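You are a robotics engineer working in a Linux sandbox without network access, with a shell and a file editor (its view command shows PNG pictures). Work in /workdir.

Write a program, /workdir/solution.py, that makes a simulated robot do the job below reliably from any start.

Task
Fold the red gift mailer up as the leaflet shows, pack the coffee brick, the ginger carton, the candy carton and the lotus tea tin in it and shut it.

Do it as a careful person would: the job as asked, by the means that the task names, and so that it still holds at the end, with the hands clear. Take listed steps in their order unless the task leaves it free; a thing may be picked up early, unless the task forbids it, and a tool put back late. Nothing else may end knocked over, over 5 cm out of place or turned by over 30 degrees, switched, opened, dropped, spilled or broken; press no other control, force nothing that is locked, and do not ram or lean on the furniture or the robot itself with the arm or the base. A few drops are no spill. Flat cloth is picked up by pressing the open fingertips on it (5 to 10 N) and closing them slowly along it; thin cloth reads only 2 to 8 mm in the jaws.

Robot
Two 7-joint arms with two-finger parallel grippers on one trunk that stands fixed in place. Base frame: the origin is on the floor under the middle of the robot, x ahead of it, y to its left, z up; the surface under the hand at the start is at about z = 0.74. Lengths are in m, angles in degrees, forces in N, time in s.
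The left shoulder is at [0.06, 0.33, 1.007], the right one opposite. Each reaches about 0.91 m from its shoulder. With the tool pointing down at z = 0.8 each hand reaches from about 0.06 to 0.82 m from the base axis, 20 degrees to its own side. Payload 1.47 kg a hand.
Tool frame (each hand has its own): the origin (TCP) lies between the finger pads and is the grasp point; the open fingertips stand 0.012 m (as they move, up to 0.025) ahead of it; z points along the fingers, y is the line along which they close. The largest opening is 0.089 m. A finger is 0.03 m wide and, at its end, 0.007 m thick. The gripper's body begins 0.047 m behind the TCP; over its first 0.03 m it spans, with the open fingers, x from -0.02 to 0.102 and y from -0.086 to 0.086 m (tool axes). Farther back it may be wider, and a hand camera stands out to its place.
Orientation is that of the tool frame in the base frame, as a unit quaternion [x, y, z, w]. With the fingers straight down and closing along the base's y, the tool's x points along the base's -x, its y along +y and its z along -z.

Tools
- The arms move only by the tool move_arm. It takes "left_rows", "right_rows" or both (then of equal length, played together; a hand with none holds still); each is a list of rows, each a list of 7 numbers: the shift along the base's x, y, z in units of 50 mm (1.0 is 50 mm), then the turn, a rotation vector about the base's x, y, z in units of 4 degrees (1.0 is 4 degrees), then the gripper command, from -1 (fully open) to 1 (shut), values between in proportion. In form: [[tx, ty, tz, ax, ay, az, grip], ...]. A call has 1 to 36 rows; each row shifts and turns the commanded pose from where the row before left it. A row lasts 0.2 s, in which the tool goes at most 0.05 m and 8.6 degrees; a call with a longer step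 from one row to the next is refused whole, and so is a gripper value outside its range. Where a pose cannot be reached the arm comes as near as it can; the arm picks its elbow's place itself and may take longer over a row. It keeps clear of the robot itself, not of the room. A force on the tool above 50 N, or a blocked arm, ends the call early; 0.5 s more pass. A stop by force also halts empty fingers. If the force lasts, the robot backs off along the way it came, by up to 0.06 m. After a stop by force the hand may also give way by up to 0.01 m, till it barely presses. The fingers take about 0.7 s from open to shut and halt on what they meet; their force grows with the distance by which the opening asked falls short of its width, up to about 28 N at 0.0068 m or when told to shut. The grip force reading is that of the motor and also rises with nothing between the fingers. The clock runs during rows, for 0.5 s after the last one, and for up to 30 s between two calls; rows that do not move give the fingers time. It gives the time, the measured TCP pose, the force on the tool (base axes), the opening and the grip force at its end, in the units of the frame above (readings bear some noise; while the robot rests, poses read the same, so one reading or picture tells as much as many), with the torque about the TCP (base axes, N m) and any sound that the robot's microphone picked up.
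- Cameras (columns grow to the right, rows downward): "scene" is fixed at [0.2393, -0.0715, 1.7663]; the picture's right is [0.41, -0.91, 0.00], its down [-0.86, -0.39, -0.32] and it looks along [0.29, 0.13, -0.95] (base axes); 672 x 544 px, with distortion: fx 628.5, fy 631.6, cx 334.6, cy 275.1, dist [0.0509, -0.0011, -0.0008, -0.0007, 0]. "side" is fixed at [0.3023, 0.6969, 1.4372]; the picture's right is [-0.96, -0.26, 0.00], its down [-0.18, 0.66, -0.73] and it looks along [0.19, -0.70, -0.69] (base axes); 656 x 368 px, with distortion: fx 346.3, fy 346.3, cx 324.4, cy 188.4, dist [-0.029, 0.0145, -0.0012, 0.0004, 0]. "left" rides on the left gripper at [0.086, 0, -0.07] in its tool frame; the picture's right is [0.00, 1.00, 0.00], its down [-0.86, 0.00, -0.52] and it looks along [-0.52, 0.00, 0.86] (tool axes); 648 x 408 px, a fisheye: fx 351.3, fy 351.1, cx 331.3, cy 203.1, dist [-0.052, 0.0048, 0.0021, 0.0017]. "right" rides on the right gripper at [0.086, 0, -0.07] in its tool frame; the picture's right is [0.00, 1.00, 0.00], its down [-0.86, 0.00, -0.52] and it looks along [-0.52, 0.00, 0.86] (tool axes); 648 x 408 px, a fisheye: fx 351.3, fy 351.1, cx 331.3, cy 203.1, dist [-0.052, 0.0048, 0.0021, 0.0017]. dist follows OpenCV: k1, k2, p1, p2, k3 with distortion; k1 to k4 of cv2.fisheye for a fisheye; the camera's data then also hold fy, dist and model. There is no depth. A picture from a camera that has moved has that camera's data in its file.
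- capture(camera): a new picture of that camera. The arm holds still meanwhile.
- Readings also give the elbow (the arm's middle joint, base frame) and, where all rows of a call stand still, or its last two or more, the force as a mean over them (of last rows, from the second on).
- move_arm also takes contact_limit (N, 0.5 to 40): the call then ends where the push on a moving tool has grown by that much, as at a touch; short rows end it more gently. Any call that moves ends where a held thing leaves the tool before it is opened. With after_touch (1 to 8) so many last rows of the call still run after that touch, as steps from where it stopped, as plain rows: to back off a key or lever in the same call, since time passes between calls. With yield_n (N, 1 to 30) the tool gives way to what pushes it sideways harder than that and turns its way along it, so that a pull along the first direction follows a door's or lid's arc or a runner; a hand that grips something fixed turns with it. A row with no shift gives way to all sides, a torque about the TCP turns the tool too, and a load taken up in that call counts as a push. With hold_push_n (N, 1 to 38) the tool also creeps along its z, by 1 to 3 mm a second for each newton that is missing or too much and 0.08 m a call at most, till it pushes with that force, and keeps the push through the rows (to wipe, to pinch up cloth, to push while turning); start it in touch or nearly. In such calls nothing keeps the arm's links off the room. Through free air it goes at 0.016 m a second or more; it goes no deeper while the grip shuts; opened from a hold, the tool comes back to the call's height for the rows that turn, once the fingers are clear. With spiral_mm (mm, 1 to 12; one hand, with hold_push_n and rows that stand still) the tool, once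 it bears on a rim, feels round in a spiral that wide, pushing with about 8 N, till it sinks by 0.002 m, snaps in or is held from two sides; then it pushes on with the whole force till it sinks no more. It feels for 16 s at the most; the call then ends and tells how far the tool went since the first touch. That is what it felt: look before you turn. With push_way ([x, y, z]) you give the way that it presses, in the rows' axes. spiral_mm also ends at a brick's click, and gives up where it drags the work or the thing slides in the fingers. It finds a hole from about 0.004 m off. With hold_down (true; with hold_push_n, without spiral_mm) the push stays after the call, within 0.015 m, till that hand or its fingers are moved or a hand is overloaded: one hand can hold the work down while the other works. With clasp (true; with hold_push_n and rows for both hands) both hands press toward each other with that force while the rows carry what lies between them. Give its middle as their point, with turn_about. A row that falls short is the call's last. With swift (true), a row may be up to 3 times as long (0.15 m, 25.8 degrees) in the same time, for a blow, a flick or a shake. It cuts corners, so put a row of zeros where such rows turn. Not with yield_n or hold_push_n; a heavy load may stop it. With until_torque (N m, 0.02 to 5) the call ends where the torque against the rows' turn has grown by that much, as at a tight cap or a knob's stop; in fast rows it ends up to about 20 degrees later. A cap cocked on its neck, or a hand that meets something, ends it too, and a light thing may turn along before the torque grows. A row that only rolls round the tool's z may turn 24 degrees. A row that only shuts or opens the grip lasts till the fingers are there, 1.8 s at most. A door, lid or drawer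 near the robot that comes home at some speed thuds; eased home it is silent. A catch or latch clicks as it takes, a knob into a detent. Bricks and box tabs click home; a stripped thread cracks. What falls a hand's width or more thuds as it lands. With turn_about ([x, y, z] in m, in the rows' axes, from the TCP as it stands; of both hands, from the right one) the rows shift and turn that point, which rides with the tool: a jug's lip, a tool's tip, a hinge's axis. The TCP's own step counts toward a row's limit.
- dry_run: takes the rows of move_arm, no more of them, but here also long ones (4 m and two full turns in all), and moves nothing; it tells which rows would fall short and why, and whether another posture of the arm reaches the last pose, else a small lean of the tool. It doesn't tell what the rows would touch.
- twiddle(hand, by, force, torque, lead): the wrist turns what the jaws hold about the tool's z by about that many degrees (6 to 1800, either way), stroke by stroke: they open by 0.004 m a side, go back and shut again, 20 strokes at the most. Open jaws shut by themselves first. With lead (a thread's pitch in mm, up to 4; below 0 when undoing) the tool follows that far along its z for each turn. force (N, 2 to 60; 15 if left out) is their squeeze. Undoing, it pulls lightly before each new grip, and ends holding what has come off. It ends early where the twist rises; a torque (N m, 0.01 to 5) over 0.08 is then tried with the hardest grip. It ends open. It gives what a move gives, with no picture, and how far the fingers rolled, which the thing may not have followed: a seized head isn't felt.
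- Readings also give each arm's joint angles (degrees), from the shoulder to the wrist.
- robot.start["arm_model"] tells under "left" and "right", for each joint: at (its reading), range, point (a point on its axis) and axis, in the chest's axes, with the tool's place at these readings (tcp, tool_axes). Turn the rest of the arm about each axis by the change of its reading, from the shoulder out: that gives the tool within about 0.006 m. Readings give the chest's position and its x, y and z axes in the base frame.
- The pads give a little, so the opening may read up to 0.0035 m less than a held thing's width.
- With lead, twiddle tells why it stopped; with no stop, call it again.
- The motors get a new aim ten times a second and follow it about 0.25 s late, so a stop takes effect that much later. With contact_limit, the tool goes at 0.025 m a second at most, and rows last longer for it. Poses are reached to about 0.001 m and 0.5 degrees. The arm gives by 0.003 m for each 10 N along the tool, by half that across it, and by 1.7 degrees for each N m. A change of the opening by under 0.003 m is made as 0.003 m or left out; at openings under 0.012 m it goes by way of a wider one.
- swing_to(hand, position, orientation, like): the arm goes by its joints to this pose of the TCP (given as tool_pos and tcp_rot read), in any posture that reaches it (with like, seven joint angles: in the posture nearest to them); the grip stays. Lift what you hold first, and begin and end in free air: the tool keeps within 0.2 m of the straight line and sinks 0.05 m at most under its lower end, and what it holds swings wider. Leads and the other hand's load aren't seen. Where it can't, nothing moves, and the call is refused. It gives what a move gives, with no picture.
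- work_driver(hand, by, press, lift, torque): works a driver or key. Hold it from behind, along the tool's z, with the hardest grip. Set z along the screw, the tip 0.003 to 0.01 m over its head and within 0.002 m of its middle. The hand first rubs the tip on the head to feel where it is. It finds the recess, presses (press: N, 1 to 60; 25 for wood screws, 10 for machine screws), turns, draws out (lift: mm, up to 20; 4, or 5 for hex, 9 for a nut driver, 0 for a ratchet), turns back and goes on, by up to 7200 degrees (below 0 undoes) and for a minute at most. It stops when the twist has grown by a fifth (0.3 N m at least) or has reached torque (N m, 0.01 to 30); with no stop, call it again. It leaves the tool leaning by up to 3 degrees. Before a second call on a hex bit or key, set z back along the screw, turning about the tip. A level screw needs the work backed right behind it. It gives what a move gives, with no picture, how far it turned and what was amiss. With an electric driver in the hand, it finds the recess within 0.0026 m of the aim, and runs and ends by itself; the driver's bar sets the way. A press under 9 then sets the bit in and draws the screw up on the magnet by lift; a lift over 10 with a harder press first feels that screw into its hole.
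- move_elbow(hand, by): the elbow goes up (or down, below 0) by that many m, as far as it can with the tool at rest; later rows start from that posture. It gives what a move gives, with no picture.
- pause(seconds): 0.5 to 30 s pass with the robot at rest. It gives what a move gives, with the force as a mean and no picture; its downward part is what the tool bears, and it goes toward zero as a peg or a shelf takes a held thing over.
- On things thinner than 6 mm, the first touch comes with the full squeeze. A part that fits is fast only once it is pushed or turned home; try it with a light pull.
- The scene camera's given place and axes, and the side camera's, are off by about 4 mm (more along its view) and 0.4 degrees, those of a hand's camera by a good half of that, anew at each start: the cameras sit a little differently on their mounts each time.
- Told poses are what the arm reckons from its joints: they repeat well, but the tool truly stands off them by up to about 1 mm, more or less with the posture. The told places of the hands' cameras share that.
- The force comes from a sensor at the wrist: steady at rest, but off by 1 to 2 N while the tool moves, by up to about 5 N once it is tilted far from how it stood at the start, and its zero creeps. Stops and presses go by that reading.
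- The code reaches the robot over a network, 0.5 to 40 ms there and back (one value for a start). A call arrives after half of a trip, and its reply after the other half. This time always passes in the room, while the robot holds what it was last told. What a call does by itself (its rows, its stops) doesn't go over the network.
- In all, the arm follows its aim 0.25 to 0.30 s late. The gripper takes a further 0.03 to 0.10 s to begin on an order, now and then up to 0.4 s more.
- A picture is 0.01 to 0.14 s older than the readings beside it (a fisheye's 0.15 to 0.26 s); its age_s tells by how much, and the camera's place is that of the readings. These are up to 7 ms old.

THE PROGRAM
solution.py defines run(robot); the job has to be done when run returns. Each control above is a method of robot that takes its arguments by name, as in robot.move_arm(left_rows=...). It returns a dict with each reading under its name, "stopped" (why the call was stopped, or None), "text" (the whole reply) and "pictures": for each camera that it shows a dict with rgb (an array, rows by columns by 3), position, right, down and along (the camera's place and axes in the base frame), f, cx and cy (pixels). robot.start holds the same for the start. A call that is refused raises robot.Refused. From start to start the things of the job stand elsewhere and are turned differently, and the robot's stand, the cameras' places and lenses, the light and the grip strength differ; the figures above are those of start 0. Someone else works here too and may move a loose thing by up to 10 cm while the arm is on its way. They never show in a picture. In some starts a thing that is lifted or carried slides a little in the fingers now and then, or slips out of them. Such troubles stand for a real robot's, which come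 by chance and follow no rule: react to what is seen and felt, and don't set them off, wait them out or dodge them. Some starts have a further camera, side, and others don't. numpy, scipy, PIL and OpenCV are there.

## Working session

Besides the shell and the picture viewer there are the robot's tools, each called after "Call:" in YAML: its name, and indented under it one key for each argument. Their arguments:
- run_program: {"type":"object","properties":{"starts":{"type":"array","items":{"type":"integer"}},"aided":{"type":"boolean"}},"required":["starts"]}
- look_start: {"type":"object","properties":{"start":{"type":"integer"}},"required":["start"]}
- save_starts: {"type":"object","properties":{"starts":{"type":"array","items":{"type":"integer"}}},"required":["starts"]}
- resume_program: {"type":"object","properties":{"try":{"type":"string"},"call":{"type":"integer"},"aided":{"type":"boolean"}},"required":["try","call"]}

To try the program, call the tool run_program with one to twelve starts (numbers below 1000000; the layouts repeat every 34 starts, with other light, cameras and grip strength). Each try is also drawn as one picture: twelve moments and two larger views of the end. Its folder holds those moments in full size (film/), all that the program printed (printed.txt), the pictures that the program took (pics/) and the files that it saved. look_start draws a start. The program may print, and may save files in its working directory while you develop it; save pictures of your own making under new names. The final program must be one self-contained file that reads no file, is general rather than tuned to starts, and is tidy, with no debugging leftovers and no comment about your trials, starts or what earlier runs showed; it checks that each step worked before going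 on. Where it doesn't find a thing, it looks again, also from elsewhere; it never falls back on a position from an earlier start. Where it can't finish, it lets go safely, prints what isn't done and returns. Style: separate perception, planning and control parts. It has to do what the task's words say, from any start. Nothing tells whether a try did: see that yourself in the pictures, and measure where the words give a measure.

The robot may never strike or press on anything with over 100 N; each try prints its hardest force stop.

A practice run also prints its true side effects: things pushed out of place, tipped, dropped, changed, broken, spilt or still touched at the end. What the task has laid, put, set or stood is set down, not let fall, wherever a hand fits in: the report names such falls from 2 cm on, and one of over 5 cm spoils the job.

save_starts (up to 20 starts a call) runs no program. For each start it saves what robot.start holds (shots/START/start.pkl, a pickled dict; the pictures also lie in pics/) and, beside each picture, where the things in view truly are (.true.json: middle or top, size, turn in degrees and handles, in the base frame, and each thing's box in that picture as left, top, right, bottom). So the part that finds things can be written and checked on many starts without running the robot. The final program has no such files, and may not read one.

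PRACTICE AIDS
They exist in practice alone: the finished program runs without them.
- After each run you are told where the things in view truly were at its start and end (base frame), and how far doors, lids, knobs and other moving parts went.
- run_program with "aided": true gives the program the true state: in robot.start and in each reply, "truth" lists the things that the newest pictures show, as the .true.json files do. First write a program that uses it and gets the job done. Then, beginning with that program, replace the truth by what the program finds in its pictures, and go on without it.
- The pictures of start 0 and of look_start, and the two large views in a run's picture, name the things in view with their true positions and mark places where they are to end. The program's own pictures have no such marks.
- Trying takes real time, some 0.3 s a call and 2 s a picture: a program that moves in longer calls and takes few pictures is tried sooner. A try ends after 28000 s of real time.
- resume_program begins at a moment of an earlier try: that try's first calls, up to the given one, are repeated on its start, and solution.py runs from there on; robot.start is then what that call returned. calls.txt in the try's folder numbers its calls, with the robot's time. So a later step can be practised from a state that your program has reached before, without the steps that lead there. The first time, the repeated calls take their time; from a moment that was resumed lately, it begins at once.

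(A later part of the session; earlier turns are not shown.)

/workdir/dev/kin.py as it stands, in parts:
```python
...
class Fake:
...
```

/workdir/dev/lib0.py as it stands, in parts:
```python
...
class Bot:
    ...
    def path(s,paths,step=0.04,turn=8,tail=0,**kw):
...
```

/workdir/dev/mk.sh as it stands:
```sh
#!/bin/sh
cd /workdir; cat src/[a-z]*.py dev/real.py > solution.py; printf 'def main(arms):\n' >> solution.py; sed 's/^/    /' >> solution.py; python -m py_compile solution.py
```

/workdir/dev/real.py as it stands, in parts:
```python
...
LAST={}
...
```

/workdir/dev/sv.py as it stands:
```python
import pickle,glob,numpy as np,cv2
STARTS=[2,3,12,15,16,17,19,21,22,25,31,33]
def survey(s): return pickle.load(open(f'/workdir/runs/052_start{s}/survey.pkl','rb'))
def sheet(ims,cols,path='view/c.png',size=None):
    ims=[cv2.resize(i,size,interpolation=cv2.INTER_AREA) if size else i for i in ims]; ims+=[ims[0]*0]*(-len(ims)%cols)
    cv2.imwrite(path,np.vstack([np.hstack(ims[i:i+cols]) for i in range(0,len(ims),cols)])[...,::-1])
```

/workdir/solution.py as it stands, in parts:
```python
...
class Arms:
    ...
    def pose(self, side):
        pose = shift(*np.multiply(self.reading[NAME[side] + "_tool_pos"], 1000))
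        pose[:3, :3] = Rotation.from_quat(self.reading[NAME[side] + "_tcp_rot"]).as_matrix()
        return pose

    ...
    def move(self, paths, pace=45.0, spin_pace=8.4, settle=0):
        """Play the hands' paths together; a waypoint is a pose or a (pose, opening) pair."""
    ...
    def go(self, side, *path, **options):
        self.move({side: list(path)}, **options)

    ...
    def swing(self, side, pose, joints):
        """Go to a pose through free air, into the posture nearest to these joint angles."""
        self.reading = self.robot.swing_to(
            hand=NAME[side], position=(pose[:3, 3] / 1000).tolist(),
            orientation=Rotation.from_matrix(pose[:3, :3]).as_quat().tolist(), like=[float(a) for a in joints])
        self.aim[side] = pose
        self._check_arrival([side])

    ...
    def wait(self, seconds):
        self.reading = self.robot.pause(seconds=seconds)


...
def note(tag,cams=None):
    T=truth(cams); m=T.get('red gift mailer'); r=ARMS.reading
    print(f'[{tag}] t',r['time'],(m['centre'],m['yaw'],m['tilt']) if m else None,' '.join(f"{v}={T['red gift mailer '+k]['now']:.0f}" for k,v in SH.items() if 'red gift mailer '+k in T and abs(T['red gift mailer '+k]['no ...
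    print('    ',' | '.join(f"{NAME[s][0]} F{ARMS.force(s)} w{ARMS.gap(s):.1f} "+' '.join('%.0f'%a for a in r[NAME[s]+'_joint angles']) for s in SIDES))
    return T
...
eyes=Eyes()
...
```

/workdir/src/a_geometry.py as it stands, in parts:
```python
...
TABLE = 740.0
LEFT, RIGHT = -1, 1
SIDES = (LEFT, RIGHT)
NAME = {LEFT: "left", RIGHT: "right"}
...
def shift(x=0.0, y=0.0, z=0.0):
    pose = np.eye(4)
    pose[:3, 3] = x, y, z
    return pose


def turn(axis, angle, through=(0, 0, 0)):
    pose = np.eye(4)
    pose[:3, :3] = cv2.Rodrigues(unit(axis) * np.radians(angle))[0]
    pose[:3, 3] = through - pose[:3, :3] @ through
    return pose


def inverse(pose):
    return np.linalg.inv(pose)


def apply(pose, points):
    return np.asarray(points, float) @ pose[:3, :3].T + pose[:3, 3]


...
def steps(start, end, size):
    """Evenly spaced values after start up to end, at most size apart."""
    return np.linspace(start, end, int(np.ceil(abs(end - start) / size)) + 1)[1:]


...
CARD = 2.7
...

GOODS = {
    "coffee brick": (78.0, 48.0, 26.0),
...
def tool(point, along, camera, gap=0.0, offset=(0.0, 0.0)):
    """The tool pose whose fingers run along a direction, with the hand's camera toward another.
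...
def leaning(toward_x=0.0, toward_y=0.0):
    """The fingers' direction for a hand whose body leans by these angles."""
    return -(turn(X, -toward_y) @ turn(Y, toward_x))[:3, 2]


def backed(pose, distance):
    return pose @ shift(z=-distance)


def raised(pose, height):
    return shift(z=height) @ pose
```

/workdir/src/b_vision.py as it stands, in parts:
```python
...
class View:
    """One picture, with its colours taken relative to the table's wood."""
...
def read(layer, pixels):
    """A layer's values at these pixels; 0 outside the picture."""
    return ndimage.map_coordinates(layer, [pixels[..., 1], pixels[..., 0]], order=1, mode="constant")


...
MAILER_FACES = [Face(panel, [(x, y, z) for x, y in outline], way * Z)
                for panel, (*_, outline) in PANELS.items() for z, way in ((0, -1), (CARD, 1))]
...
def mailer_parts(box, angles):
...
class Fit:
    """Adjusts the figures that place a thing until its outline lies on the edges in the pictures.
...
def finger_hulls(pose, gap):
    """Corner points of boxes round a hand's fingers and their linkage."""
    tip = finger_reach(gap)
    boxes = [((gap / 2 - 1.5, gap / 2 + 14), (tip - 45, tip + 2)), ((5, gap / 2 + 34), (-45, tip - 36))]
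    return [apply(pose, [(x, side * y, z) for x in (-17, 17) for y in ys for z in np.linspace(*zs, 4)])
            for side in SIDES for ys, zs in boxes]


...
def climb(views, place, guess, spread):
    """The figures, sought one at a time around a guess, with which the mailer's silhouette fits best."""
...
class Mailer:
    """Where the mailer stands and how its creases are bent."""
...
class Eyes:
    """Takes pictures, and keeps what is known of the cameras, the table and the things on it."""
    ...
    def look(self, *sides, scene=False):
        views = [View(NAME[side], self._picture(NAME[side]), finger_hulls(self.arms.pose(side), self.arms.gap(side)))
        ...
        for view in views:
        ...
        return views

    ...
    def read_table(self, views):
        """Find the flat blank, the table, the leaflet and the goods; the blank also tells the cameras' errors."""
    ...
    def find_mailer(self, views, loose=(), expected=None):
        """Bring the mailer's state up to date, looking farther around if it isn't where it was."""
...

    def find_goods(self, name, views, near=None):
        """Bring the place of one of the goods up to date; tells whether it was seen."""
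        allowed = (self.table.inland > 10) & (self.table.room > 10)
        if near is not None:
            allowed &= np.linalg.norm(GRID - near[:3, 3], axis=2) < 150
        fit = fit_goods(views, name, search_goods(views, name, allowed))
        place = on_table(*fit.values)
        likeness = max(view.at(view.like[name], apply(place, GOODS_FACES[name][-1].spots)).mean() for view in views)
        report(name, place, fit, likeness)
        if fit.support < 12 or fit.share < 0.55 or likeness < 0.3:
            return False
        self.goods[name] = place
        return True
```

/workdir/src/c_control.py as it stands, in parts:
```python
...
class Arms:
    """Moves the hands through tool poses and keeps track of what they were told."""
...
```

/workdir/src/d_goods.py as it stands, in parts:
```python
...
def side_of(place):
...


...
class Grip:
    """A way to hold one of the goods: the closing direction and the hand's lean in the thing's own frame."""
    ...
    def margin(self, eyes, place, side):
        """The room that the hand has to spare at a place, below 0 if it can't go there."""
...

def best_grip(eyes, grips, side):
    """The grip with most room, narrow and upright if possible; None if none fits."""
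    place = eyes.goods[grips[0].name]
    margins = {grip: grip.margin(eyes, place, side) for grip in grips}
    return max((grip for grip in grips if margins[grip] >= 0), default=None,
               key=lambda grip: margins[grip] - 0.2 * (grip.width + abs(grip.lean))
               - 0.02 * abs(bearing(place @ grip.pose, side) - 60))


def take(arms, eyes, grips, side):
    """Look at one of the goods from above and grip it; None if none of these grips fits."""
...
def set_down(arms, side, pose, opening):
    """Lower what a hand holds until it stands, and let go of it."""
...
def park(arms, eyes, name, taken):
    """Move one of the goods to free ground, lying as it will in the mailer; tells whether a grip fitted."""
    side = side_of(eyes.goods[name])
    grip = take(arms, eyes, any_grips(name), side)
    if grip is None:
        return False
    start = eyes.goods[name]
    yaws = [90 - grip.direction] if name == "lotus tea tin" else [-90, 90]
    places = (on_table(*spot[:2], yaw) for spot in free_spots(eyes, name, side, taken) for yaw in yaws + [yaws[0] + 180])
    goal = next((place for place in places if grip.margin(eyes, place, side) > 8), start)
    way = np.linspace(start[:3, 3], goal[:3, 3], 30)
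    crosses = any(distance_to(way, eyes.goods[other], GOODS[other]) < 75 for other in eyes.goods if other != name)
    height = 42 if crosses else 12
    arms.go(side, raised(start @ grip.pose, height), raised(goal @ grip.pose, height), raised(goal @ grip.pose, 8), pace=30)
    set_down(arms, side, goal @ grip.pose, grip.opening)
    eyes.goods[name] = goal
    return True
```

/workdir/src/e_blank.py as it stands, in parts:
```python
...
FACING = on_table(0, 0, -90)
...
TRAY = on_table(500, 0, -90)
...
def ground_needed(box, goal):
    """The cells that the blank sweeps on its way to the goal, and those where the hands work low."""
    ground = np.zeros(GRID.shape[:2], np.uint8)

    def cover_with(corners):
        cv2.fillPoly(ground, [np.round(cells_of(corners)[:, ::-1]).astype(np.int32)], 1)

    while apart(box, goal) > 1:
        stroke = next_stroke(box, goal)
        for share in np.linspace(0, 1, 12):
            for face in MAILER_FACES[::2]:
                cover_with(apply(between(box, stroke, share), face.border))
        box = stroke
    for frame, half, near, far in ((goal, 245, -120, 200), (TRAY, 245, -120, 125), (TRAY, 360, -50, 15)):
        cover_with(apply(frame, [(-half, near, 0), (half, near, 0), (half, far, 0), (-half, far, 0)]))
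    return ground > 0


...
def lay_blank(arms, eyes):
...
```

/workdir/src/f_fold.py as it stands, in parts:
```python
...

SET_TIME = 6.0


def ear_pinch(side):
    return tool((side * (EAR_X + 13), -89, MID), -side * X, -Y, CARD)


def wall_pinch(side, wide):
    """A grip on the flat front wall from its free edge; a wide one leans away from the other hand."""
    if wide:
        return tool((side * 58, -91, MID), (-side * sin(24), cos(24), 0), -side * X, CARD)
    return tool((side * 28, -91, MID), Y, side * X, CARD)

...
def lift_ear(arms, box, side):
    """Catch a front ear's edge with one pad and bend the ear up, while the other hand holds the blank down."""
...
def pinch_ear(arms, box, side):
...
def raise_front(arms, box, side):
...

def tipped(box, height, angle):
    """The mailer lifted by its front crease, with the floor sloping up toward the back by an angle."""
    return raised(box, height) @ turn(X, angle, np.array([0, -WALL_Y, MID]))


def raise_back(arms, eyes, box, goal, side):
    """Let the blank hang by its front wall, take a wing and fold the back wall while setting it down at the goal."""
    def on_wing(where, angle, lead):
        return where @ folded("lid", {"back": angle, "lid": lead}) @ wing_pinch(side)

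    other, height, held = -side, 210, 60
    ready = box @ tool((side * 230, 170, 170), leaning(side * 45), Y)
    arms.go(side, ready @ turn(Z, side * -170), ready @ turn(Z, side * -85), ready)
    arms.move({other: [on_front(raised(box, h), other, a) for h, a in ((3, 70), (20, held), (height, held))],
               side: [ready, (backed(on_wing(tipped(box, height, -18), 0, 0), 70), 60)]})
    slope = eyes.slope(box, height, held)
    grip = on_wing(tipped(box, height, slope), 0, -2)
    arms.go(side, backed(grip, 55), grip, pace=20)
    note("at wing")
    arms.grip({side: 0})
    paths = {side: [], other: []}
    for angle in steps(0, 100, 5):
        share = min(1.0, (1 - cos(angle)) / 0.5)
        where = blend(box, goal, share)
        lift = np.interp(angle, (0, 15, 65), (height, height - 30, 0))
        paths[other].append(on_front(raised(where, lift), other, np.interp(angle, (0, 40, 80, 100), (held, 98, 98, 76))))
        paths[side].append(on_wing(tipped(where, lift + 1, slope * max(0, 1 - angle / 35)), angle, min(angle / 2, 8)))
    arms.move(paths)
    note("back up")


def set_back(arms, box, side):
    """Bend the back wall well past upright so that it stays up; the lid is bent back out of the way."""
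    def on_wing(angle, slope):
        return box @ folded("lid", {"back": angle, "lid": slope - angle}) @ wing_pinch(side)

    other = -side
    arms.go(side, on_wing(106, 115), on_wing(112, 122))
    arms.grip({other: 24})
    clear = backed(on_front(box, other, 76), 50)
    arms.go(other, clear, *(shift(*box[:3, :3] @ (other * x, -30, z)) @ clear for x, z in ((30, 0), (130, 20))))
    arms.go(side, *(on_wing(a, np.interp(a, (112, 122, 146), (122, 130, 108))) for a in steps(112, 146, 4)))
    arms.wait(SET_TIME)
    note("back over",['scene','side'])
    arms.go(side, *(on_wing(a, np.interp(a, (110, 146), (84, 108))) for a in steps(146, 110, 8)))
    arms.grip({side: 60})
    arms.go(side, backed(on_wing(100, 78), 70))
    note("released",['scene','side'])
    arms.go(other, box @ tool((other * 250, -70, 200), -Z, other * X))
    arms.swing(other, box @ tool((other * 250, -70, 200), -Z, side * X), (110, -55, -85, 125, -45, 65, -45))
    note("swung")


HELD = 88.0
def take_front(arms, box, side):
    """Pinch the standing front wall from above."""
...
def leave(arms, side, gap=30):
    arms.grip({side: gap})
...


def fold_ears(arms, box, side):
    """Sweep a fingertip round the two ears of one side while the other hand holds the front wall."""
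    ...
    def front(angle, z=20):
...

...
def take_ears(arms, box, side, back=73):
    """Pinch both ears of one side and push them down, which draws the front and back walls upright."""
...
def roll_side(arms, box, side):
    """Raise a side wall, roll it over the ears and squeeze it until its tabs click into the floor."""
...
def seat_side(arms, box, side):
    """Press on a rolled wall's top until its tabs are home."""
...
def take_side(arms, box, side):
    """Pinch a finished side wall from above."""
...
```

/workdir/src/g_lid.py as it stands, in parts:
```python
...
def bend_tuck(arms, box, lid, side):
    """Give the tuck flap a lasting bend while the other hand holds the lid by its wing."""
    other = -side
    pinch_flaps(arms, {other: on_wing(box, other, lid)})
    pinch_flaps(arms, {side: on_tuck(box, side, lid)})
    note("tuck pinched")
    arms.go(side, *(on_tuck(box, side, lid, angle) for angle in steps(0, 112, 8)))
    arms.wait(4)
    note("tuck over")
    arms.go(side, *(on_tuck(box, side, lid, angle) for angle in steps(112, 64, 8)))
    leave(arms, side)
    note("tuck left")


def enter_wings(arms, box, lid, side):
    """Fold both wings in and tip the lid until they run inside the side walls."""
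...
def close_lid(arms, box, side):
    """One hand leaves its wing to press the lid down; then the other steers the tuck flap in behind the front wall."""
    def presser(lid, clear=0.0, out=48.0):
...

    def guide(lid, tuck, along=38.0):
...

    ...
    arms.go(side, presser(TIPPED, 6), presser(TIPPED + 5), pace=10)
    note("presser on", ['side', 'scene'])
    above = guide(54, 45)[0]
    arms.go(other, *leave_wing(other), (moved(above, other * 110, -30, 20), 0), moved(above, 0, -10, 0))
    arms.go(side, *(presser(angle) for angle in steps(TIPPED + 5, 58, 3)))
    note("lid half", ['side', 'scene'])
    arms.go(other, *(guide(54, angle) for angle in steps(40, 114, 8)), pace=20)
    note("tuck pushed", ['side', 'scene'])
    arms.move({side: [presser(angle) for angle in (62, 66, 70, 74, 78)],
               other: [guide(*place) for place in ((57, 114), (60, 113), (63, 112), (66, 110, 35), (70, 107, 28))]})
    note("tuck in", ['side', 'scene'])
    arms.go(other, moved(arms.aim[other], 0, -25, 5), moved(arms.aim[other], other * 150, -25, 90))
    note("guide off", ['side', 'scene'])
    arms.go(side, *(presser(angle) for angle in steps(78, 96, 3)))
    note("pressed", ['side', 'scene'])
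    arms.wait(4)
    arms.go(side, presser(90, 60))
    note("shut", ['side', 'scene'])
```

```bash
cd /workdir; for r in 028 032 034 035 036 037 038 039 040 041 042 043 044 046 047 048 051; do echo "== $r"; sed -n '/^def main/,$p' runs/${r}_start0/solution.py | cut -c1-250; done; grep -A1 -E '^\[(hang|at wing|back up|released|swung|ears)\]' runs/0{32,37,39}_start0/printed.txt | cut -c1-230
```

```text
== 028
def main(arms):
    box=on_table(429.5,37,-93)
    raise_front(arms,box,RIGHT); raise_back(arms,box,RIGHT)
== 032
def main(arms):
    global CAMS
    CAMS=['side']
    box=on_table(429.5,37,-93); goal=on_table(510,0,-90)
    arms.asked[LEFT]=0
    raise_back(arms,eyes,box,goal,RIGHT)
    box=set_back(arms,eyes,goal,RIGHT)
    fold_ears(arms,box,RIGHT)
    roll_side(arms,box,RIGHT)
    note('end',['side','scene','right'])
== 034
def main(arms):
    global CAMS
    CAMS=['side']
    box=on_table(510,0,-90); side=RIGHT
    def on_wing(angle, lead): return box @ folded("lid", {"back": angle, "lid": lead}) @ wing_pinch(side)
    arms.asked[RIGHT]=0; arms.aim[RIGHT]=arms.pose(RIGHT)
    T=truth(['right','left','scene','side']); print({k:(v['centre'],v.get('now')) for k,v in T.items() if 'lid' in k or 'back' in k})
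    arms.go(side, *(on_wing(a, np.interp(a, (90, DEEP), (-12, 128 - DEEP))) for a in steps(160, 112, 8)))
    note('112',['side','scene'])
    arms.grip({side: 60})
    arms.go(side, backed(on_wing(105, -17), 70))
    note('free',['side','scene'])
    arms.wait(15)
    note('later',['scene','side'])
== 035
def main(arms):
    global CAMS
    CAMS=['side','right']
    arms.asked[LEFT]=0
    box=on_table(499,11,-91)
    roll_side(arms,box,RIGHT)
== 036
def main(arms):
    global CAMS
    CAMS=['side','right']
    arms.asked[LEFT]=0; arms.asked[RIGHT]=7
    for i in range(6):
        arms.go(RIGHT,raised(arms.aim[RIGHT],-2),settle=1); note('down')
        if np.linalg.norm(arms.force(RIGHT))>45: break
    arms.grip({RIGHT:24}); note('open'); arms.go(RIGHT,raised(arms.aim[RIGHT],80)); note('up',['scene','side','right'])
== 037
def main(arms):
    global CAMS
    CAMS=['side']
    set_back(arms,on_table(510,0,-90),RIGHT); box=tb(); take_front(arms,box,LEFT); fold_ears(arms,box,RIGHT); take_front(arms,box,RIGHT); leave(arms,LEFT); fold_ears(arms,box,LEFT); box=tb(); take_ears(arms,box,LEFT); roll_side(arms,box,RIGHT)
    note('end',['side','scene','right'])
== 038
def main(arms):
    arms.asked[LEFT]=0
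    box=tb(); note('start',['side','scene']); fold_ears(arms,box,RIGHT); take_front(arms,box,RIGHT); leave(arms,LEFT); fold_ears(arms,box,LEFT); box=tb(); take_ears(arms,box,LEFT); roll_side(arms,box,RIGHT)
    note('end',['side','scene','right'])
== 039
def main(arms):
    arms.asked[LEFT]=0
    box=tb(); fold_ears(arms,box,RIGHT); take_front(arms,box,RIGHT); leave(arms,LEFT); fold_ears(arms,box,LEFT); box=tb(); take_ears(arms,box,LEFT); roll_side(arms,box,RIGHT)
    note('end',['side','scene','right'])
== 040
def main(arms):
    arms.asked[LEFT]=0; arms.asked[RIGHT]=0
    box=tb(); take_ears(arms,box,LEFT,67); roll_side(arms,box,RIGHT)
    note('end',['side','scene','right'])
== 041
def main(arms):
    arms.asked[LEFT]=0
    box=tb(); roll_side(arms,box,RIGHT)
    note('end',['side','scene','right'])
== 042
def main(arms):
    arms.asked[LEFT]=0
    box=tb(); side=RIGHT
    def straddle(inner, outer, z, lean=0):
        return box @ tool((side * (inner + outer) / 2, -5, z), leaning(side*lean), -Y, outer - inner), outer - inner
    arms.go(side,straddle(76,109,21),straddle(76,109,6),pace=6,settle=1); note('low')
    arms.go(side,straddle(84,106,6),straddle(88,105.5,7),settle=2); note('a')
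    arms.go(side,straddle(92,105,8),settle=2); note('b')
    arms.go(side,straddle(97,103,9),settle=3); note('c')
    arms.go(side,straddle(97,103,9,5),settle=2); note('d')
    arms.go(side,straddle(97,103,6,0),settle=2); note('e')
    arms.go(side,straddle(84,112,8),settle=2)
    note('end',['side','scene','right'])
== 043
def main(arms):
    arms.asked[LEFT]=0
    box=tb(); side=RIGHT
    def tip(z,x=98,y=-5): return box @ tool((side * x, y, z), -Z, -Y, 0)
    arms.go(side,(tip(80,100),27)); arms.grip({side:0}); arms.go(side,tip(66))
    for z in 62,59,56,53,50:
        arms.go(side,tip(z),pace=3,settle=2); note('p%d'%z)
    arms.go(side,tip(90)); note('off',['side','scene','right'])
    leave(arms,LEFT); arms.go(LEFT,box@tool((-200,-40,180),-Z,-Y)); arms.go(RIGHT,box@tool((200,-40,180),-Z,-Y))
    note('end',['side','scene','right'])
    arms.wait(10)
    note('end',['side','scene'])
== 044
def main(arms):
    arms.asked[LEFT]=0
    box=tb(); take_side(arms,box,RIGHT); leave(arms,LEFT); note('held',['side','scene']); roll_side(arms,box,LEFT); seat_side(arms,box,LEFT)
    leave(arms,RIGHT); arms.move({s:[box@tool((s*220,-40,200),-Z,-Y)] for s in SIDES})
    note('end',['side','scene','right','left'])
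== 046
def main(arms):
    box=tb(); lid=-10
    arms.move({s:[box@tool((s*230,-10,260),leaning(s*40),-s*X)] for s in SIDES})
    bend_tuck(arms,box,lid,RIGHT); enter_wings(arms,box,lid,RIGHT); box=tb(); close_lid(arms,box,RIGHT)
    arms.move({s:[box@tool((s*220,-40,200),-Z,-Y)] for s in SIDES})
    note('end',['side','scene'])
== 047
def main(arms):
    box=tb(); T=note('start',['side','scene']); lid=T['red gift mailer lid']['now']
    arms.move({s:[box@tool((s*230,-10,260),leaning(s*40),-s*X)] for s in SIDES})
    bend_tuck(arms,box,lid,RIGHT)
    enter_wings(arms,box,lid,RIGHT)
== 048
def main(arms):
    box=tb(); lid=-10
    arms.move({s:[box@tool((s*230,-10,260),leaning(s*40),-s*X)] for s in SIDES})
    bend_tuck(arms,box,lid,RIGHT)
    enter_wings(arms,box,lid,RIGHT)
== 051
def main(arms):
    box=on_table(497,3,-90)
    close_lid(arms,box,RIGHT)
    arms.move({s:[box@tool((s*230,-10,260),leaning(s*40),-s*X)] for s in SIDES})
    arms.wait(10)
    note('end',['side','scene'])
runs/032_start0/printed.txt:[hang] t 69.2 ([0.427, 0.04, 0.933], -93.0, 17) F=43 rf=-16
runs/032_start0/printed.txt-     l F[-0.5 -0.1 -1. ] w2.9 12 -41 37 150 4 42 131 | r F[0.1 1.  0. ] w60.0 136 -73 -129 83 38 78 -18
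runs/032_start0/printed.txt:[at wing] t 70.6 ([0.427, 0.039, 0.934], -93.0, 17) F=43 rf=-16
runs/032_start0/printed.txt-     l F[ 0.1 -0.3 -1. ] w2.9 12 -41 37 150 4 42 131 | r F[ 0.4  0.5 -0.3] w60.0 140 -71 -127 89 43 70 -20
runs/032_start0/printed.txt:[back up] t 77.1 ([0.51, 0.002, 0.743], -90.0, 2) F=78 B=95 L=12
runs/032_start0/printed.txt-     l F[-2.9  2.8  1.2] w2.9 21 15 18 134 -33 24 157 | r F[ 3.  -1.1  1. ] w3.2 108 -74 -104 129 17 32 -131
--
runs/032_start0/printed.txt:[released] t 101.4 ([0.503, 0.005, 0.742], -88.0, 0) F=87 B=80
runs/032_start0/printed.txt-     l F[ 0.3  0.1 -0.2] w2.9 36 11 -4 139 56 23 72 | r F[ 0.3  0.7 -0.3] w40.0 118 -74 -109 100 12 60 -91
--
runs/032_start0/printed.txt:[ears] t 125.1 ([0.503, 0.005, 0.742], -88.0, 0) F=87 rf=77 rb=77
runs/032_start0/printed.txt-     l F[ 0.2  0.  -0.2] w2.9 36 11 -4 139 56 23 73 | r F[-0.1 -0.3  0.4] w0.0 122 -41 -96 129 -42 48 -130
--
runs/037_start0/printed.txt:[released] t 94.0 ([0.494, 0.006, 0.741], -90.0, 0) F=80
runs/037_start0/printed.txt-     l F[-0.4 -0.3 -0.2] w24.0 17 -16 14 156 -8 28 127 | r F[ 0.   1.2 -0.3] w59.5 115 -66 -112 108 22 57 -101
runs/037_start0/printed.txt:[swung] t 98.8 ([0.494, 0.006, 0.741], -90.0, 0) L=-10 rf=-16
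runs/037_start0/printed.txt-     l F[ 0.2 -0.2  0.3] w24.0 97 -55 -65 129 -48 84 -38 | r F[ 0.3  0.9 -0.4] w59.5 115 -66 -112 108 22 57 -101
--
runs/037_start0/printed.txt:[ears] t 127.6 ([0.495, 0.006, 0.742], -90.0, 0) F=87 rf=81 rb=79
runs/037_start0/printed.txt-     l F[ 0.2  0.  -0.3] w2.9 123 -63 -101 138 -73 40 -18 | r F[-0.3 -0.4  0. ] w0.0 122 -38 -96 132 -39 46 -127
--
runs/037_start0/printed.txt:[ears] t 159.1 ([0.491, 0.006, 0.742], -90.0, 0) F=88 rf=81 lf=77 rb=79 lb=72
runs/037_start0/printed.txt-     l F[ 0.1 -0.1 -0.4] w0.0 119 -67 -86 130 -65 67 -114 | r F[0.3 0.5 0.3] w2.9 143 -27 -116 143 -9 14 -60
--
runs/039_start0/printed.txt:[ears] t 128.7 ([0.494, 0.006, 0.742], -90.0, 0) F=87 rf=89 rb=86
runs/039_start0/printed.txt-     l F[-0.2  0.3  0.1] w2.9 123 -63 -101 138 -73 40 -19 | r F[ 0.3 -0.3  0.2] w0.0 122 -39 -96 132 -40 46 -129
--
runs/039_start0/printed.txt:[ears] t 161.3 ([0.494, 0.006, 0.742], -90.0, 0) F=88 rf=89 lf=88 rb=86 lb=84
runs/039_start0/printed.txt-     l F[-0.1  0.1  0.1] w0.0 119 -67 -86 130 -65 68 -114 | r F[0.5 0.4 0.1] w2.9 142 -28 -116 143 -11 13 -59
```

```bash
cd /workdir; python - <<'EOF'
p='/workdir/src/f_fold.py'; s=open(p).read()
a=s.index('def tipped('); b=s.index('def raise_back(')
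tip=s[a:b]; s=s[:a]+s[b:]
s=s.replace('ready = box @ tool((side * 230, 170, 170), leaning(side * 45), Y)','ready = box @ tool((side * 230, 150, 290), leaning(side * 40), Y)')
s=s.replace('''               side: [ready, (backed(on_wing(tipped(box, height, -18), 0, 0), 70), 60)]})
    slope = eyes.slope(box, height, held)
''','''               side: [(ready, 60)]}, settle=2)
    slope = eyes.find_slope(eyes.look(*SIDES, scene=True), box, height, held)
''').replace('arms.go(side, backed(grip, 55), grip, pace=20)\n    note("at wing")','arms.go(side, raised(backed(grip, 110), 60), backed(grip, 60))\n    arms.go(side, grip, pace=20)\n    note("at wing")')
s=s.replace('''    arms.swing(other, box @ tool((other * 250, -70, 200), -Z, side * X), (110, -55, -85, 125, -45, 65, -45))
    note("swung")
''','''    arms.swing(other, box @ tool((other * 250, -70, 200), -Z, side * X), (110, -55, -85, 125, -45, 65, -45))
''')
s=s.replace('''SET_TIME = 6.0
''','''SET_TIME = 6.0


def before(box, side):
    """A hand's place for looking at the mailer from the front."""
    return box @ tool((side * 220, -90, 230), leaning(side * 22), -Y)


def beside(box, side):
    """A hand's place for looking down on the mailer from its side."""
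    return box @ tool((side * 230, -10, 260), leaning(side * 40), -side * X)
''')
s+='''

def fold_tray(arms, eyes):
    box = eyes.mailer.box
    arms.move({LEFT: [FACING @ tool((-170, 400, 200), -Z, X)], RIGHT: [FACING @ tool((220, 400, 200), -Z, -Y)]})
    arms.roll(LEFT, -85)
    lift_ear(arms, box, RIGHT)
    note("ear lifted")
    pinch_ear(arms, box, RIGHT)
    note("ear pinched")
    raise_front(arms, box, RIGHT)
    raise_back(arms, eyes, box, TRAY, RIGHT)
    set_back(arms, TRAY, RIGHT)
    arms.move({LEFT: [beside(TRAY, LEFT)], RIGHT: [raised(arms.aim[RIGHT], 40), before(TRAY, RIGHT)]}, settle=1)
    eyes.mailer = Mailer(TRAY @ shift(y=-10), {"front": 82, "back": 74, "lid": -10})
    box = eyes.find_mailer(eyes.look(*SIDES, scene=True), {"front": 8, "back": 8, "lid": 10, ("front ear", RIGHT): 10}).box
    take_front(arms, box, LEFT)
    fold_ears(arms, box, RIGHT)
    take_front(arms, box, RIGHT)
    leave(arms, LEFT)
    fold_ears(arms, box, LEFT)
    arms.go(LEFT, before(box, LEFT), settle=1)
    ears = {(ear, side): 85 for ear in ("front ear", "back ear") for side in SIDES}
    mailer = eyes.find_mailer(eyes.look(*SIDES, scene=True), {"back": 8, "lid": 8, **dict.fromkeys(ears, 5)}, {"front": HELD, **ears})
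    box = mailer.box
    take_ears(arms, box, LEFT, mailer.angles["back"])
    roll_side(arms, box, RIGHT)
    seat_side(arms, box, RIGHT)
    take_side(arms, box, RIGHT)
    leave(arms, LEFT)
    roll_side(arms, box, LEFT)
    seat_side(arms, box, LEFT)
    leave(arms, RIGHT)
    arms.move({side: [before(box, side)] for side in SIDES}, settle=1)
    walls = {(panel, side): 90 for panel in ("outer", "strip", "inner", "front ear", "back ear") for side in SIDES}
    eyes.find_mailer(eyes.look(*SIDES, scene=True), {"lid": 8}, {"front": 89, "back": 89, **walls})
    note("tray", ["side", "scene"])
'''
open(p,'w').write(s)
p='/workdir/src/a_geometry.py'; s=open(p).read()
s=s.replace('GOODS = {',tip+'GOODS = {'); open(p,'w').write(s)
p='/workdir/src/e_blank.py'; s=open(p).read()
s=s.replace('(goal, 245, -120, 200)','(goal, 245, -120, 290)'); open(p,'w').write(s)
p='/workdir/src/b_vision.py'; s=open(p).read()
s=s.replace('''    def find_goods(self''','''    def find_slope(self, views, box, height, held):
        """How steeply the blank hangs from its front wall."""
        def place(figures):
            slope, back, x, y, z, yaw, roll = figures
            floor = tipped(box @ shift(x, y, z) @ turn(Z, yaw) @ turn(Y, roll), height, slope)
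            return mailer_parts(floor, {"front": held + slope, "back": back})

        guess, spread = np.array([-15.0, 0, 0, 0, 0, 0, 0]), np.array([8.0, 1, 2, 2, 2, 1, 1])
        fit = Fit(views, MAILER_FACES, red_layers, place, climb(views, place, guess, spread), spread)
        print("   see slope", fit.values, fit.support, fit.share, LAST.get("red gift mailer", {}).get("tilt"))
        return fit.values[0]

    def find_goods(self'''); open(p,'w').write(s)
p='/workdir/src/d_goods.py'; s=open(p).read()
s=s.replace('''def best_grip(''','''def packing_grips(name):
    if name == "candy carton":
        return [Grip(name, direction, 0) for direction in (90, 270)]
    return [Grip(name, direction, -12) for direction in range(0, 360, 30 if name == "lotus tea tin" else 180)]


def best_grip(''')
s=s.replace('''    goal = next((place for place in places if grip.margin(eyes, place, side) > 8), start)
''','''    goal = next((place for place in places if grip.margin(eyes, place, side) > 8
                 and any(later.margin(eyes, place, side) > 8 for later in packing_grips(name))), start)
''')
open(p,'w').write(s)
EOF
cat > src/f_pack.py <<'EOF'


# ======================================================================================
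# Planning: packing
# ======================================================================================

# Where the goods go on the mailer's floor, in an order that leaves the fingers room.
SLOTS = {
    "coffee brick": (-34.5, -25.0),
    "candy carton": (47.0, -17.5),
    "ginger carton": (38.5, 30.5),
    "lotus tea tin": (-48.0, 29.0),
}


def in_slot(box, grip, side):
    """The tool pose that holds one of the goods in its slot."""
    direction = 180 + 90 * side if grip.name == "candy carton" else 0
    return box @ shift(*SLOTS[grip.name], CARD) @ turn(Z, direction - grip.direction) @ grip.pose


def moved_to(pose, point):
    return shift(*np.subtract(point, pose[:3, 3])) @ pose


def pack(arms, eyes, name):
    side = side_of(eyes.goods[name])
    box = eyes.mailer.box
    arms.go(side, box @ tool((side * 300, -60, 160), -Z, -Y))
    grip = take(arms, eyes, packing_grips(name), side)
    if grip is None:
        park(arms, eyes, name, ground_needed(TRAY, TRAY))
        grip = take(arms, eyes, packing_grips(name), side)
    lifted = raised(arms.aim[side], 42)
    height = lifted[2, 3] - TABLE
    x, y, _ = apply(inverse(box), lifted[:3, 3])
    slot = in_slot(box, grip, side)
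    arms.go(side, lifted, moved_to(lifted, apply(box, (side * max(side * x, 290), min(y, 120), height))),
            moved_to(slot, apply(box, (side * 270, -50, height))), pace=30, settle=1)
    note("gate " + name, [NAME[side]])
    box = eyes.find_mailer(eyes.look(-side, scene=True), {"lid": 4}).box
    slot = in_slot(box, grip, side)
    arms.go(side, raised(arms.aim[side], 32), raised(slot, 72), pace=30)
    arms.go(side, raised(slot, 30), pace=20, settle=1)
    note("over " + name, [NAME[side]])
    set_down(arms, side, slot, grip.width + 6)
    note("put " + name, [NAME[side]])
    del eyes.goods[name]
    arms.go(side, before(box, side))
EOF
python - <<'EOF'
p='/workdir/src/g_lid.py'; s=open(p).read()
s+='''

def shut_mailer(arms, eyes):
    box = eyes.mailer.box
    arms.move({side: [beside(box, side)] for side in SIDES}, settle=1)
    mailer = eyes.find_mailer(eyes.look(*SIDES, scene=True), {"lid": 6, "tuck": 6, ("wing", LEFT): 6, ("wing", RIGHT): 6})
    box, lid = mailer.box, mailer.angles["lid"]
    bend_tuck(arms, box, lid, RIGHT)
    enter_wings(arms, box, lid, RIGHT)
    close_lid(arms, box, RIGHT)
    arms.move({side: [beside(box, side)] for side in SIDES}, settle=1)
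    eyes.find_mailer(eyes.look(*SIDES, scene=True), {"lid": 6}, {"lid": 88, "tuck": 90, ("wing", LEFT): 90, ("wing", RIGHT): 90})
'''
s=s.replace('''    arms.move({side: [presser(angle) for angle in (62, 66, 70, 74, 78)],
               other: [guide(*place) for place in ((57, 114), (60, 113), (63, 112), (66, 110, 35), (70, 107, 28))]})''','''    arms.move({side: [presser(angle) for angle in (62, 66, 70, 74, 78, 82)],
               other: [guide(*place) for place in ((57, 114), (60, 113), (63, 112), (66, 110, 35), (70, 107, 28))]})''').replace("steps(78, 96, 3)","steps(82, 96, 3)")
s=s.replace('''    arms.wait(4)
    arms.go(side, presser(90, 60))
''','''    arms.go(side, presser(90, 15), presser(90, 15, 98))
    arms.go(side, presser(90, -2.5, 98), pace=5)
    arms.wait(4)
    note("pressed front", ['side', 'scene'])
    arms.go(side, presser(90, 60, 98))
''')
open(p,'w').write(s)
EOF
sh dev/mk.sh <<'EOF'
lay_blank(arms,eyes)
fold_tray(arms,eyes)
for name in SLOTS: pack(arms,eyes,name)
shut_mailer(arms,eyes)
note('end',['side','scene'])
EOF
grep -n "pyflakes" /dev/null; python -m pyflakes solution.py 2>&1 | head
```

```text
python3.13: No module named pyflakes
```

```bash
cd /workdir; cat > dev/mock.py <<'EOF'
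import sys; sys.path.insert(0,'dev')
import sv
from kin import *
import kin
G=kin.__dict__
s=int(sys.argv[1]); S=sv.survey(s)
G['report']=lambda *a:None; G['LAST']={}
class F(Fake):
    class Refused(Exception): pass
    def read(s):
        r=Fake.read(s)
        for h in s.P:
            if s.w[h]>25: r[h+'_grip_width']+=0.005
        return r
rb=F(); arms=Arms(rb); eyes=Eyes(rb,arms)
views=[View(o['cam'],o['pic'],finger_hulls(o['hands'][LEFT if o['cam']=='left' else RIGHT],88.8) if o['cam']!='scene' else ()) for o in S]
eyes.read_table(views)
eyes.look=lambda *a,**k:[]
eyes.read_table=lambda v:None
def fm(v,loose=(),expected=None): eyes.mailer=Mailer(eyes.mailer.box,{**eyes.mailer.angles,**(expected or {})}); return eyes.mailer
eyes.find_mailer=fm; eyes.find_goods=lambda *a,**k:True; eyes.find_slope=lambda *a:-17
G['lift_ear']=lambda *a:None
lay_blank(arms,eyes); print(rb.t); fold_tray(arms,eyes); print(rb.t); eyes.mailer.box=TRAY
for name in SLOTS: pack(arms,eyes,name)
print(rb.t); shut_mailer(arms,eyes); print(rb.t)
EOF
python dev/mock.py 3 | grep -v "set down"
```

```text
goal [475.   0.]
82.10000000000043
289.4999999999955
372.89999999999225
435.3999999999901
```

Call:
run_program:
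  starts: [3,7,12,17,21,30]
  aided: true

```text
start 3: the program ran to its end; ended at 340 s after 277 calls; force stops 0; side effects: tet box is still touched; tet box left front ear is still touched; tet box left back ear is still touched; tet box left side is still touched; tet box right inner is still touched; picture: runs/053_start3/film.png
truly, at the start (base frame, m): red gift mailer middle [0.539, -0.19, 0.741], turned 129.0 degrees; coffee brick middle [0.421, 0.136, 0.753], turned 49.0 degrees; red gift mailer inside top [0.536, -0.192, 0.743], turned 129.0 degrees; ginger carton middle [0.53, 0.198, 0.752], turned 96.0 degrees; candy carton middle [0.464, -0.486, 0.751], turned 3.0 degrees; lotus tea tin middle [0.558, -0.474, 0.753], turned 152.0 degrees; red gift mailer left lid wing middle [0.47, -0.391, 0.741], turned to 0.0 degrees (shut 90.0, open 0.0); red gift mailer left back ear middle [0.549, -0.344, 0.741], turned to 0.0 degrees (shut 90.0, open 0.0); red gift mailer lid middle [0.4, -0.301, 0.741], turned to -0.0 degrees (shut 90.0, open 0.0); red gift mailer back wall middle [0.469, -0.246, 0.741], turned to -0.0 degrees (shut 90.0, open 0.0); red gift mailer tuck flap middle [0.334, -0.354, 0.741], turned to -0.0 degrees (shut 90.0, open 0.0); red gift mailer left outer wall middle [0.622, -0.294, 0.741], turned to -0.0 degrees (shut 90.0, open 0.0); red gift mailer right inner wall middle [0.415, -0.035, 0.741], turned to 0.0 degrees (shut 90.0, open 0.0); red gift mailer left wall top middle [0.643, -0.319, 0.741], turned to 0.0 degrees (shut 90.0, open 0.0); red gift mailer right front ear middle [0.529, -0.036, 0.741], turned to -0.0 degrees (shut 90.0, open 0.0); red gift mailer right wall top middle [0.435, -0.06, 0.741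], turned to 0.0 degrees (shut 90.0, open 0.0)
truly, at the end (base frame, m): red gift mailer middle [0.482, 0.0, 0.742], turned -91.0 degrees; coffee brick middle [0.394, 0.302, 0.753], turned 90.0 degrees; red gift mailer inside top [0.486, 0.0, 0.744], turned -91.0 degrees; ginger carton middle [0.57, 0.302, 0.752], turned 90.0 degrees; candy carton middle [0.464, -0.486, 0.751], turned 3.0 degrees; lotus tea tin middle [0.558, -0.474, 0.753], turned 152.0 degrees; red gift mailer left back ear middle [0.517, 0.1, 0.77], turned to 90.3 degrees (shut 90.0, open 0.0); red gift mailer left front ear middle [0.447, 0.101, 0.772], turned to 90.4 degrees (shut 90.0, open 0.0); red gift mailer left outer wall middle [0.483, 0.133, 0.742], turned to 0.7 degrees (shut 90.0, open 0.0); red gift mailer right inner wall middle [0.481, -0.09, 0.836], turned to 9.4 degrees (shut 90.0, open 0.0); red gift mailer right wall top middle [0.48, -0.101, 0.806], turned to 10.9 degrees (shut 90.0, open 0.0); red gift mailer left wall top middle [0.484, 0.166, 0.742], turned to 0.0 degrees (shut 90.0, open 0.0); red gift mailer right lid wing middle [0.553, -0.113, 0.861], turned to 1.3 degrees (shut 90.0, open 0.0); red gift mailer right outer wall middle [0.48, -0.102, 0.773], turned to 90.4 degrees (shut 90.0, open 0.0); red gift mailer right front ear middle [0.445, -0.099, 0.773], turned to 90.1 degrees (shut 90.0, open 0.0); red gift mailer left inner wall middle [0.484, 0.199, 0.742], turned to -0.0 degrees (shut 90.0, open 0.0)
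truly, parts that move: red gift mailer left lid wing turns from 90 (shut) to 0 (open) degrees: 0 at the start, 0 to 0.1 on the way, 0.1 at the end; red gift mailer left back ear turns from 90 (shut) to 0 (open) degrees: 0 at the start, -1.1 to 154 on the way, 90.3 at the end; red gift mailer lid turns from 90 (shut) to 0 (open) degrees: -0 at the start, -27.4 to 15.7 on the way, -9.7 at the end; red gift mailer back wall turns from 90 (shut) to 0 (open) degrees: -0 at the start, -0.7 to 109.6 on the way, 88.7 at the end; red gift mailer tuck flap turns from 90 (shut) to 0 (open) degrees: -0 at the start, -0 to 0.1 on the way, 0.1 at the end; red gift mailer left outer wall turns from 90 (shut) to 0 (open) degrees: -0 at the start, -0.2 to 8.7 on the way, 0.7 at the end; red gift mailer right inner wall turns from 90 (shut) to 0 (open) degrees: 0 at the start, 0 to 9.4 on the way, 9.4 at the end; red gift mailer left wall top turns from 90 (shut) to 0 (open) degrees: 0 at the start, 0 to 0.1 on the way, 0 at the end
9 lf=97 lb=97
     l F[-5.3 -1.5 18.6] w3.6 139 -62 -101 120 -70 67 -107 | r F[2.1 0.4 0.9] w30.0 122 9 -107 156 -84 -25 12
[pushed] t 327.8 ([0.481, 0.001, 0.742], -91.0, 0) F=79 B=82 rf=89 lf=92 lb=92
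     l F[-3.4  1.8  9.6] w3.2 140 -62 -102 120 -71 66 -107 | r F[2.2 0.3 0.8] w30.0 122 9 -107 156 -84 -25 12
[pushed] t 328.7 ([0.481, 0.001, 0.742], -91.0, 0) F=83 B=86 rf=89 lf=92 lb=92
     l F[-2.9  1.4  8.1] w3.2 140 -63 -103 120 -71 66 -107 | r F[2.2 0.4 0.8] w30.0 122 9 -107 156 -84 -25 12
[pushed] t 329.7 ([0.481, 0.001, 0.742], -91.0, 0) F=85 B=88 rf=89 lf=91 lb=91
     l F[-2.7  1.3  9.4] w3.2 140 -63 -103 120 -71 66 -107 | r F[2.1 0.3 0.8] w30.0 122 9 -107 156 -84 -25 12
[relaxed] t 330.7 ([0.481, 0.001, 0.741], -91.0, 0) F=85 B=88 rf=89 lf=91 lb=91
     l F[-0.5  0.9  2.4] w3.2 140 -63 -103 120 -71 66 -107 | r F[2.1 0.4 0.8] w30.0 122 9 -107 156 -84 -25 12
   miss right 333.9 [-2.   0.3 -2.8] F 1.6 ["left joints allow a turn about the tool's z of: [60.0, -320.0]", "right joints allow a turn about the tool's z of: [230.0, -150.0]"]
   miss right 335.0 [-2.2 -0.8 -2.1] F 1.3 ["right joints allow a turn about the tool's z of: [240.0, -150.0]"]
[under] t 335.0 ([0.481, 0.002, 0.757], -91.0, 9) B=89 Lo=9 lf=90 lb=90
     l F[-0.2 -0.7  2.4] w2.8 133 -66 -102 124 -73 59 -110 | r F[ 0.7 -1.1 -0.2] w0.0 133 -59 -140 104 -160 -44 -34
   >> 338.3 right hand out of reach, approached as far as the arm can: row 7 (row 7: joint 1, 5 at its end (1 is at the shoulder); short by 0.011 m and 3.0 degrees)
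   miss right 338.3 [ -9.7 -35.8  37.3] F 1.1 ['right hand out of reach, approached as far as the arm can: row 7 (row 7: joint 1, 5 at its end (1 is at the shoulder); short by 0.011 m and 3.0 degrees)', "right joints allow a turn about the tool's z of: [160.0, -190.0]"]
   >> 339.6 right hand out of reach, approached as far as the arm can: row 1 (row 1: joint 1, 5 at its end (1 is at the shoulder); short by 0.017 m and 6.0 degrees)
   miss right 339.6 [ -9.6 -36.5  36.2] F 1.5 ['right hand out of reach, approached as far as the arm can: row 1 (row 1: joint 1, 5 at its end (1 is at the shoulder); short by 0.017 m and 6.0 degrees)', "right joints allow a turn about the tool's z of: [160.0, -190.0]"]
TROUBLE the right hand fell short of a pose by 52 mm and 18 degrees
[trouble] t 339.6 ([0.482, 0.0, 0.742], -91.0, 0) Ro=90 Rt=11 Ri=9 rf=90 lf=90 lb=90
     l F[-0.4  1.6  2.7] w2.8 140 -63 -103 120 -71 66 -107 | r F[ 0.2 -1.4  0.5] w55.2 176 -29 -153 100 -175 -47 16

start 7: the program ran to its end; ended at 61 s after 57 calls; force stops 0; side effects: none; picture: runs/053_start7/film.png
truly, at the start (base frame, m): red gift mailer middle [0.567, -0.007, 0.741], turned -70.0 degrees; coffee brick middle [0.785, 0.269, 0.753], turned 36.0 degrees; red gift mailer inside top [0.571, -0.006, 0.743], turned -70.0 degrees; ginger carton middle [0.66, 0.332, 0.752], turned -46.0 degrees; candy carton middle [0.513, -0.334, 0.751], turned -48.0 degrees; lotus tea tin middle [0.808, -0.222, 0.753], turned 106.0 degrees; red gift mailer left inner wall middle [0.498, 0.178, 0.741], turned to 0.0 degrees (shut 90.0, open 0.0); red gift mailer left front ear middle [0.44, 0.081, 0.741], turned to -0.0 degrees (shut 90.0, open 0.0); red gift mailer left wall top middle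 [0.509, 0.148, 0.741], turned to 0.0 degrees (shut 90.0, open 0.0); red gift mailer left outer wall middle [0.521, 0.117, 0.741], turned to -0.0 degrees (shut 90.0, open 0.0); red gift mailer right front ear middle [0.528, -0.157, 0.741], turned to -0.0 degrees (shut 90.0, open 0.0); red gift mailer front wall middle [0.483, -0.039, 0.741], turned to 0.0 degrees (shut 90.0, open 0.0); red gift mailer left back ear middle [0.606, 0.143, 0.741], turned to 0.0 degrees (shut 90.0, open 0.0); red gift mailer right outer wall middle [0.614, -0.132, 0.741], turned to -0.0 degrees (shut 90.0, open 0.0); red gift mailer right wall top middle [0.625, -0.163, 0.741], turned to 0.0 degrees (shut 90.0, open 0.0); red gift mailer right inner wall middle [0.636, -0.193, 0.741], turned to 0.0 degrees (shut 90.0, open 0.0)
truly, at the end (base frame, m): red gift mailer middle [0.567, -0.007, 0.741], turned -70.0 degrees; coffee brick middle [0.854, 0.242, 0.753], turned 36.0 degrees; red gift mailer inside top [0.571, -0.006, 0.743], turned -70.0 degrees; ginger carton middle [0.66, 0.332, 0.752], turned -46.0 degrees; candy carton middle [0.569, -0.325, 0.751], turned -90.0 degrees; lotus tea tin middle [0.716, -0.298, 0.753], turned 136.0 degrees; red gift mailer right inner wall middle [0.636, -0.193, 0.741], turned to 0.0 degrees (shut 90.0, open 0.0); red gift mailer right wall top middle [0.625, -0.163, 0.741], turned to 0.0 degrees (shut 90.0, open 0.0); red gift mailer right outer wall middle [0.614, -0.132, 0.741], turned to -0.0 degrees (shut 90.0, open 0.0); red gift mailer right back ear middle [0.695, -0.095, 0.741], turned to 0.0 degrees (shut 90.0, open 0.0); red gift mailer right front ear middle [0.528, -0.157, 0.741], turned to -0.0 degrees (shut 90.0, open 0.0); red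 gift mailer right lid wing middle [0.775, -0.051, 0.741], turned to 0.0 degrees (shut 90.0, open 0.0); red gift mailer back wall middle [0.652, 0.024, 0.741], turned to -0.0 degrees (shut 90.0, open 0.0); red gift mailer front wall middle [0.483, -0.039, 0.741], turned to 0.0 degrees (shut 90.0, open 0.0); red gift mailer lid middle [0.734, 0.055, 0.741], turned to -0.0 degrees (shut 90.0, open 0.0); red gift mailer tuck flap middle [0.814, 0.085, 0.741], turned to -0.0 degrees (shut 90.0, open 0.0)
truly, parts that move: red gift mailer left inner wall turns from 90 (shut) to 0 (open) degrees: 0 at the start, 0 to 0 on the way, 0 at the end; red gift mailer left front ear turns from 90 (shut) to 0 (open) degrees: -0 at the start, -0 to -0 on the way, -0 at the end; red gift mailer left wall top turns from 90 (shut) to 0 (open) degrees: 0 at the start, 0 to 0 on the way, 0 at the end; red gift mailer left outer wall turns from 90 (shut) to 0 (open) degrees: -0 at the start, -0 to -0 on the way, -0 at the end; red gift mailer right front ear turns from 90 (shut) to 0 (open) degrees: -0 at the start, -0 to -0 on the way, -0 at the end; red gift mailer front wall turns from 90 (shut) to 0 (open) degrees: 0 at the start, 0 to 0 on the way, 0 at the end; red gift mailer left back ear turns from 90 (shut) to 0 (open) degrees: 0 at the start, 0 to 0 on the way, 0 at the end; red gift mailer right outer wall turns from 90 (shut) to 0 (open) degrees: -0 at the start, -0 to -0 on the way, -0 at the end
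   see blank [566.7  -7.9 -69.6] err [-0.3 -0.9  0.4]  n 1272 0.99
   see coffee brick [785.6 268.4  34.5] err [ 0.6 -0.6 -1.5] n 89 0.70 like 0.49
   see ginger carton [659.1 331.5 -45.4] err [-0.9 -0.5  0.6] n 161 0.81 like 1.00
   see candy carton [ 511.9 -336.4  -48.9] err [-1.1 -2.4 -0.9] n 169 0.74 like 1.00
   see lotus tea tin [ 807.9 -223.4  -36. ] err [-0.1 -1.4  0. ] n 104 0.76 like 1.00
goal [575.   0.]
   see coffee brick [772.2 261.2  35.2] err [-12.8  -7.8  -0.8] n 14 0.82 like 0.52
   see coffee brick [780.  265.   35.6] err [-5.  -4.  -0.4] n 25 0.86 like 0.42
   >> 19.4 stopped in row 6 (left hand): the force on the tool changed by as much as was asked; the commanded pose now lies on the row's line, as far along as the tool got
   see coffee brick [851.2 240.7  36.2] err [-2.8 -1.3  0.2] n 20 0.95 like 0.22
   see coffee brick [849.7 240.   31.2] err [-4.3 -2.  -4.8] n 36 0.77 like 0.52
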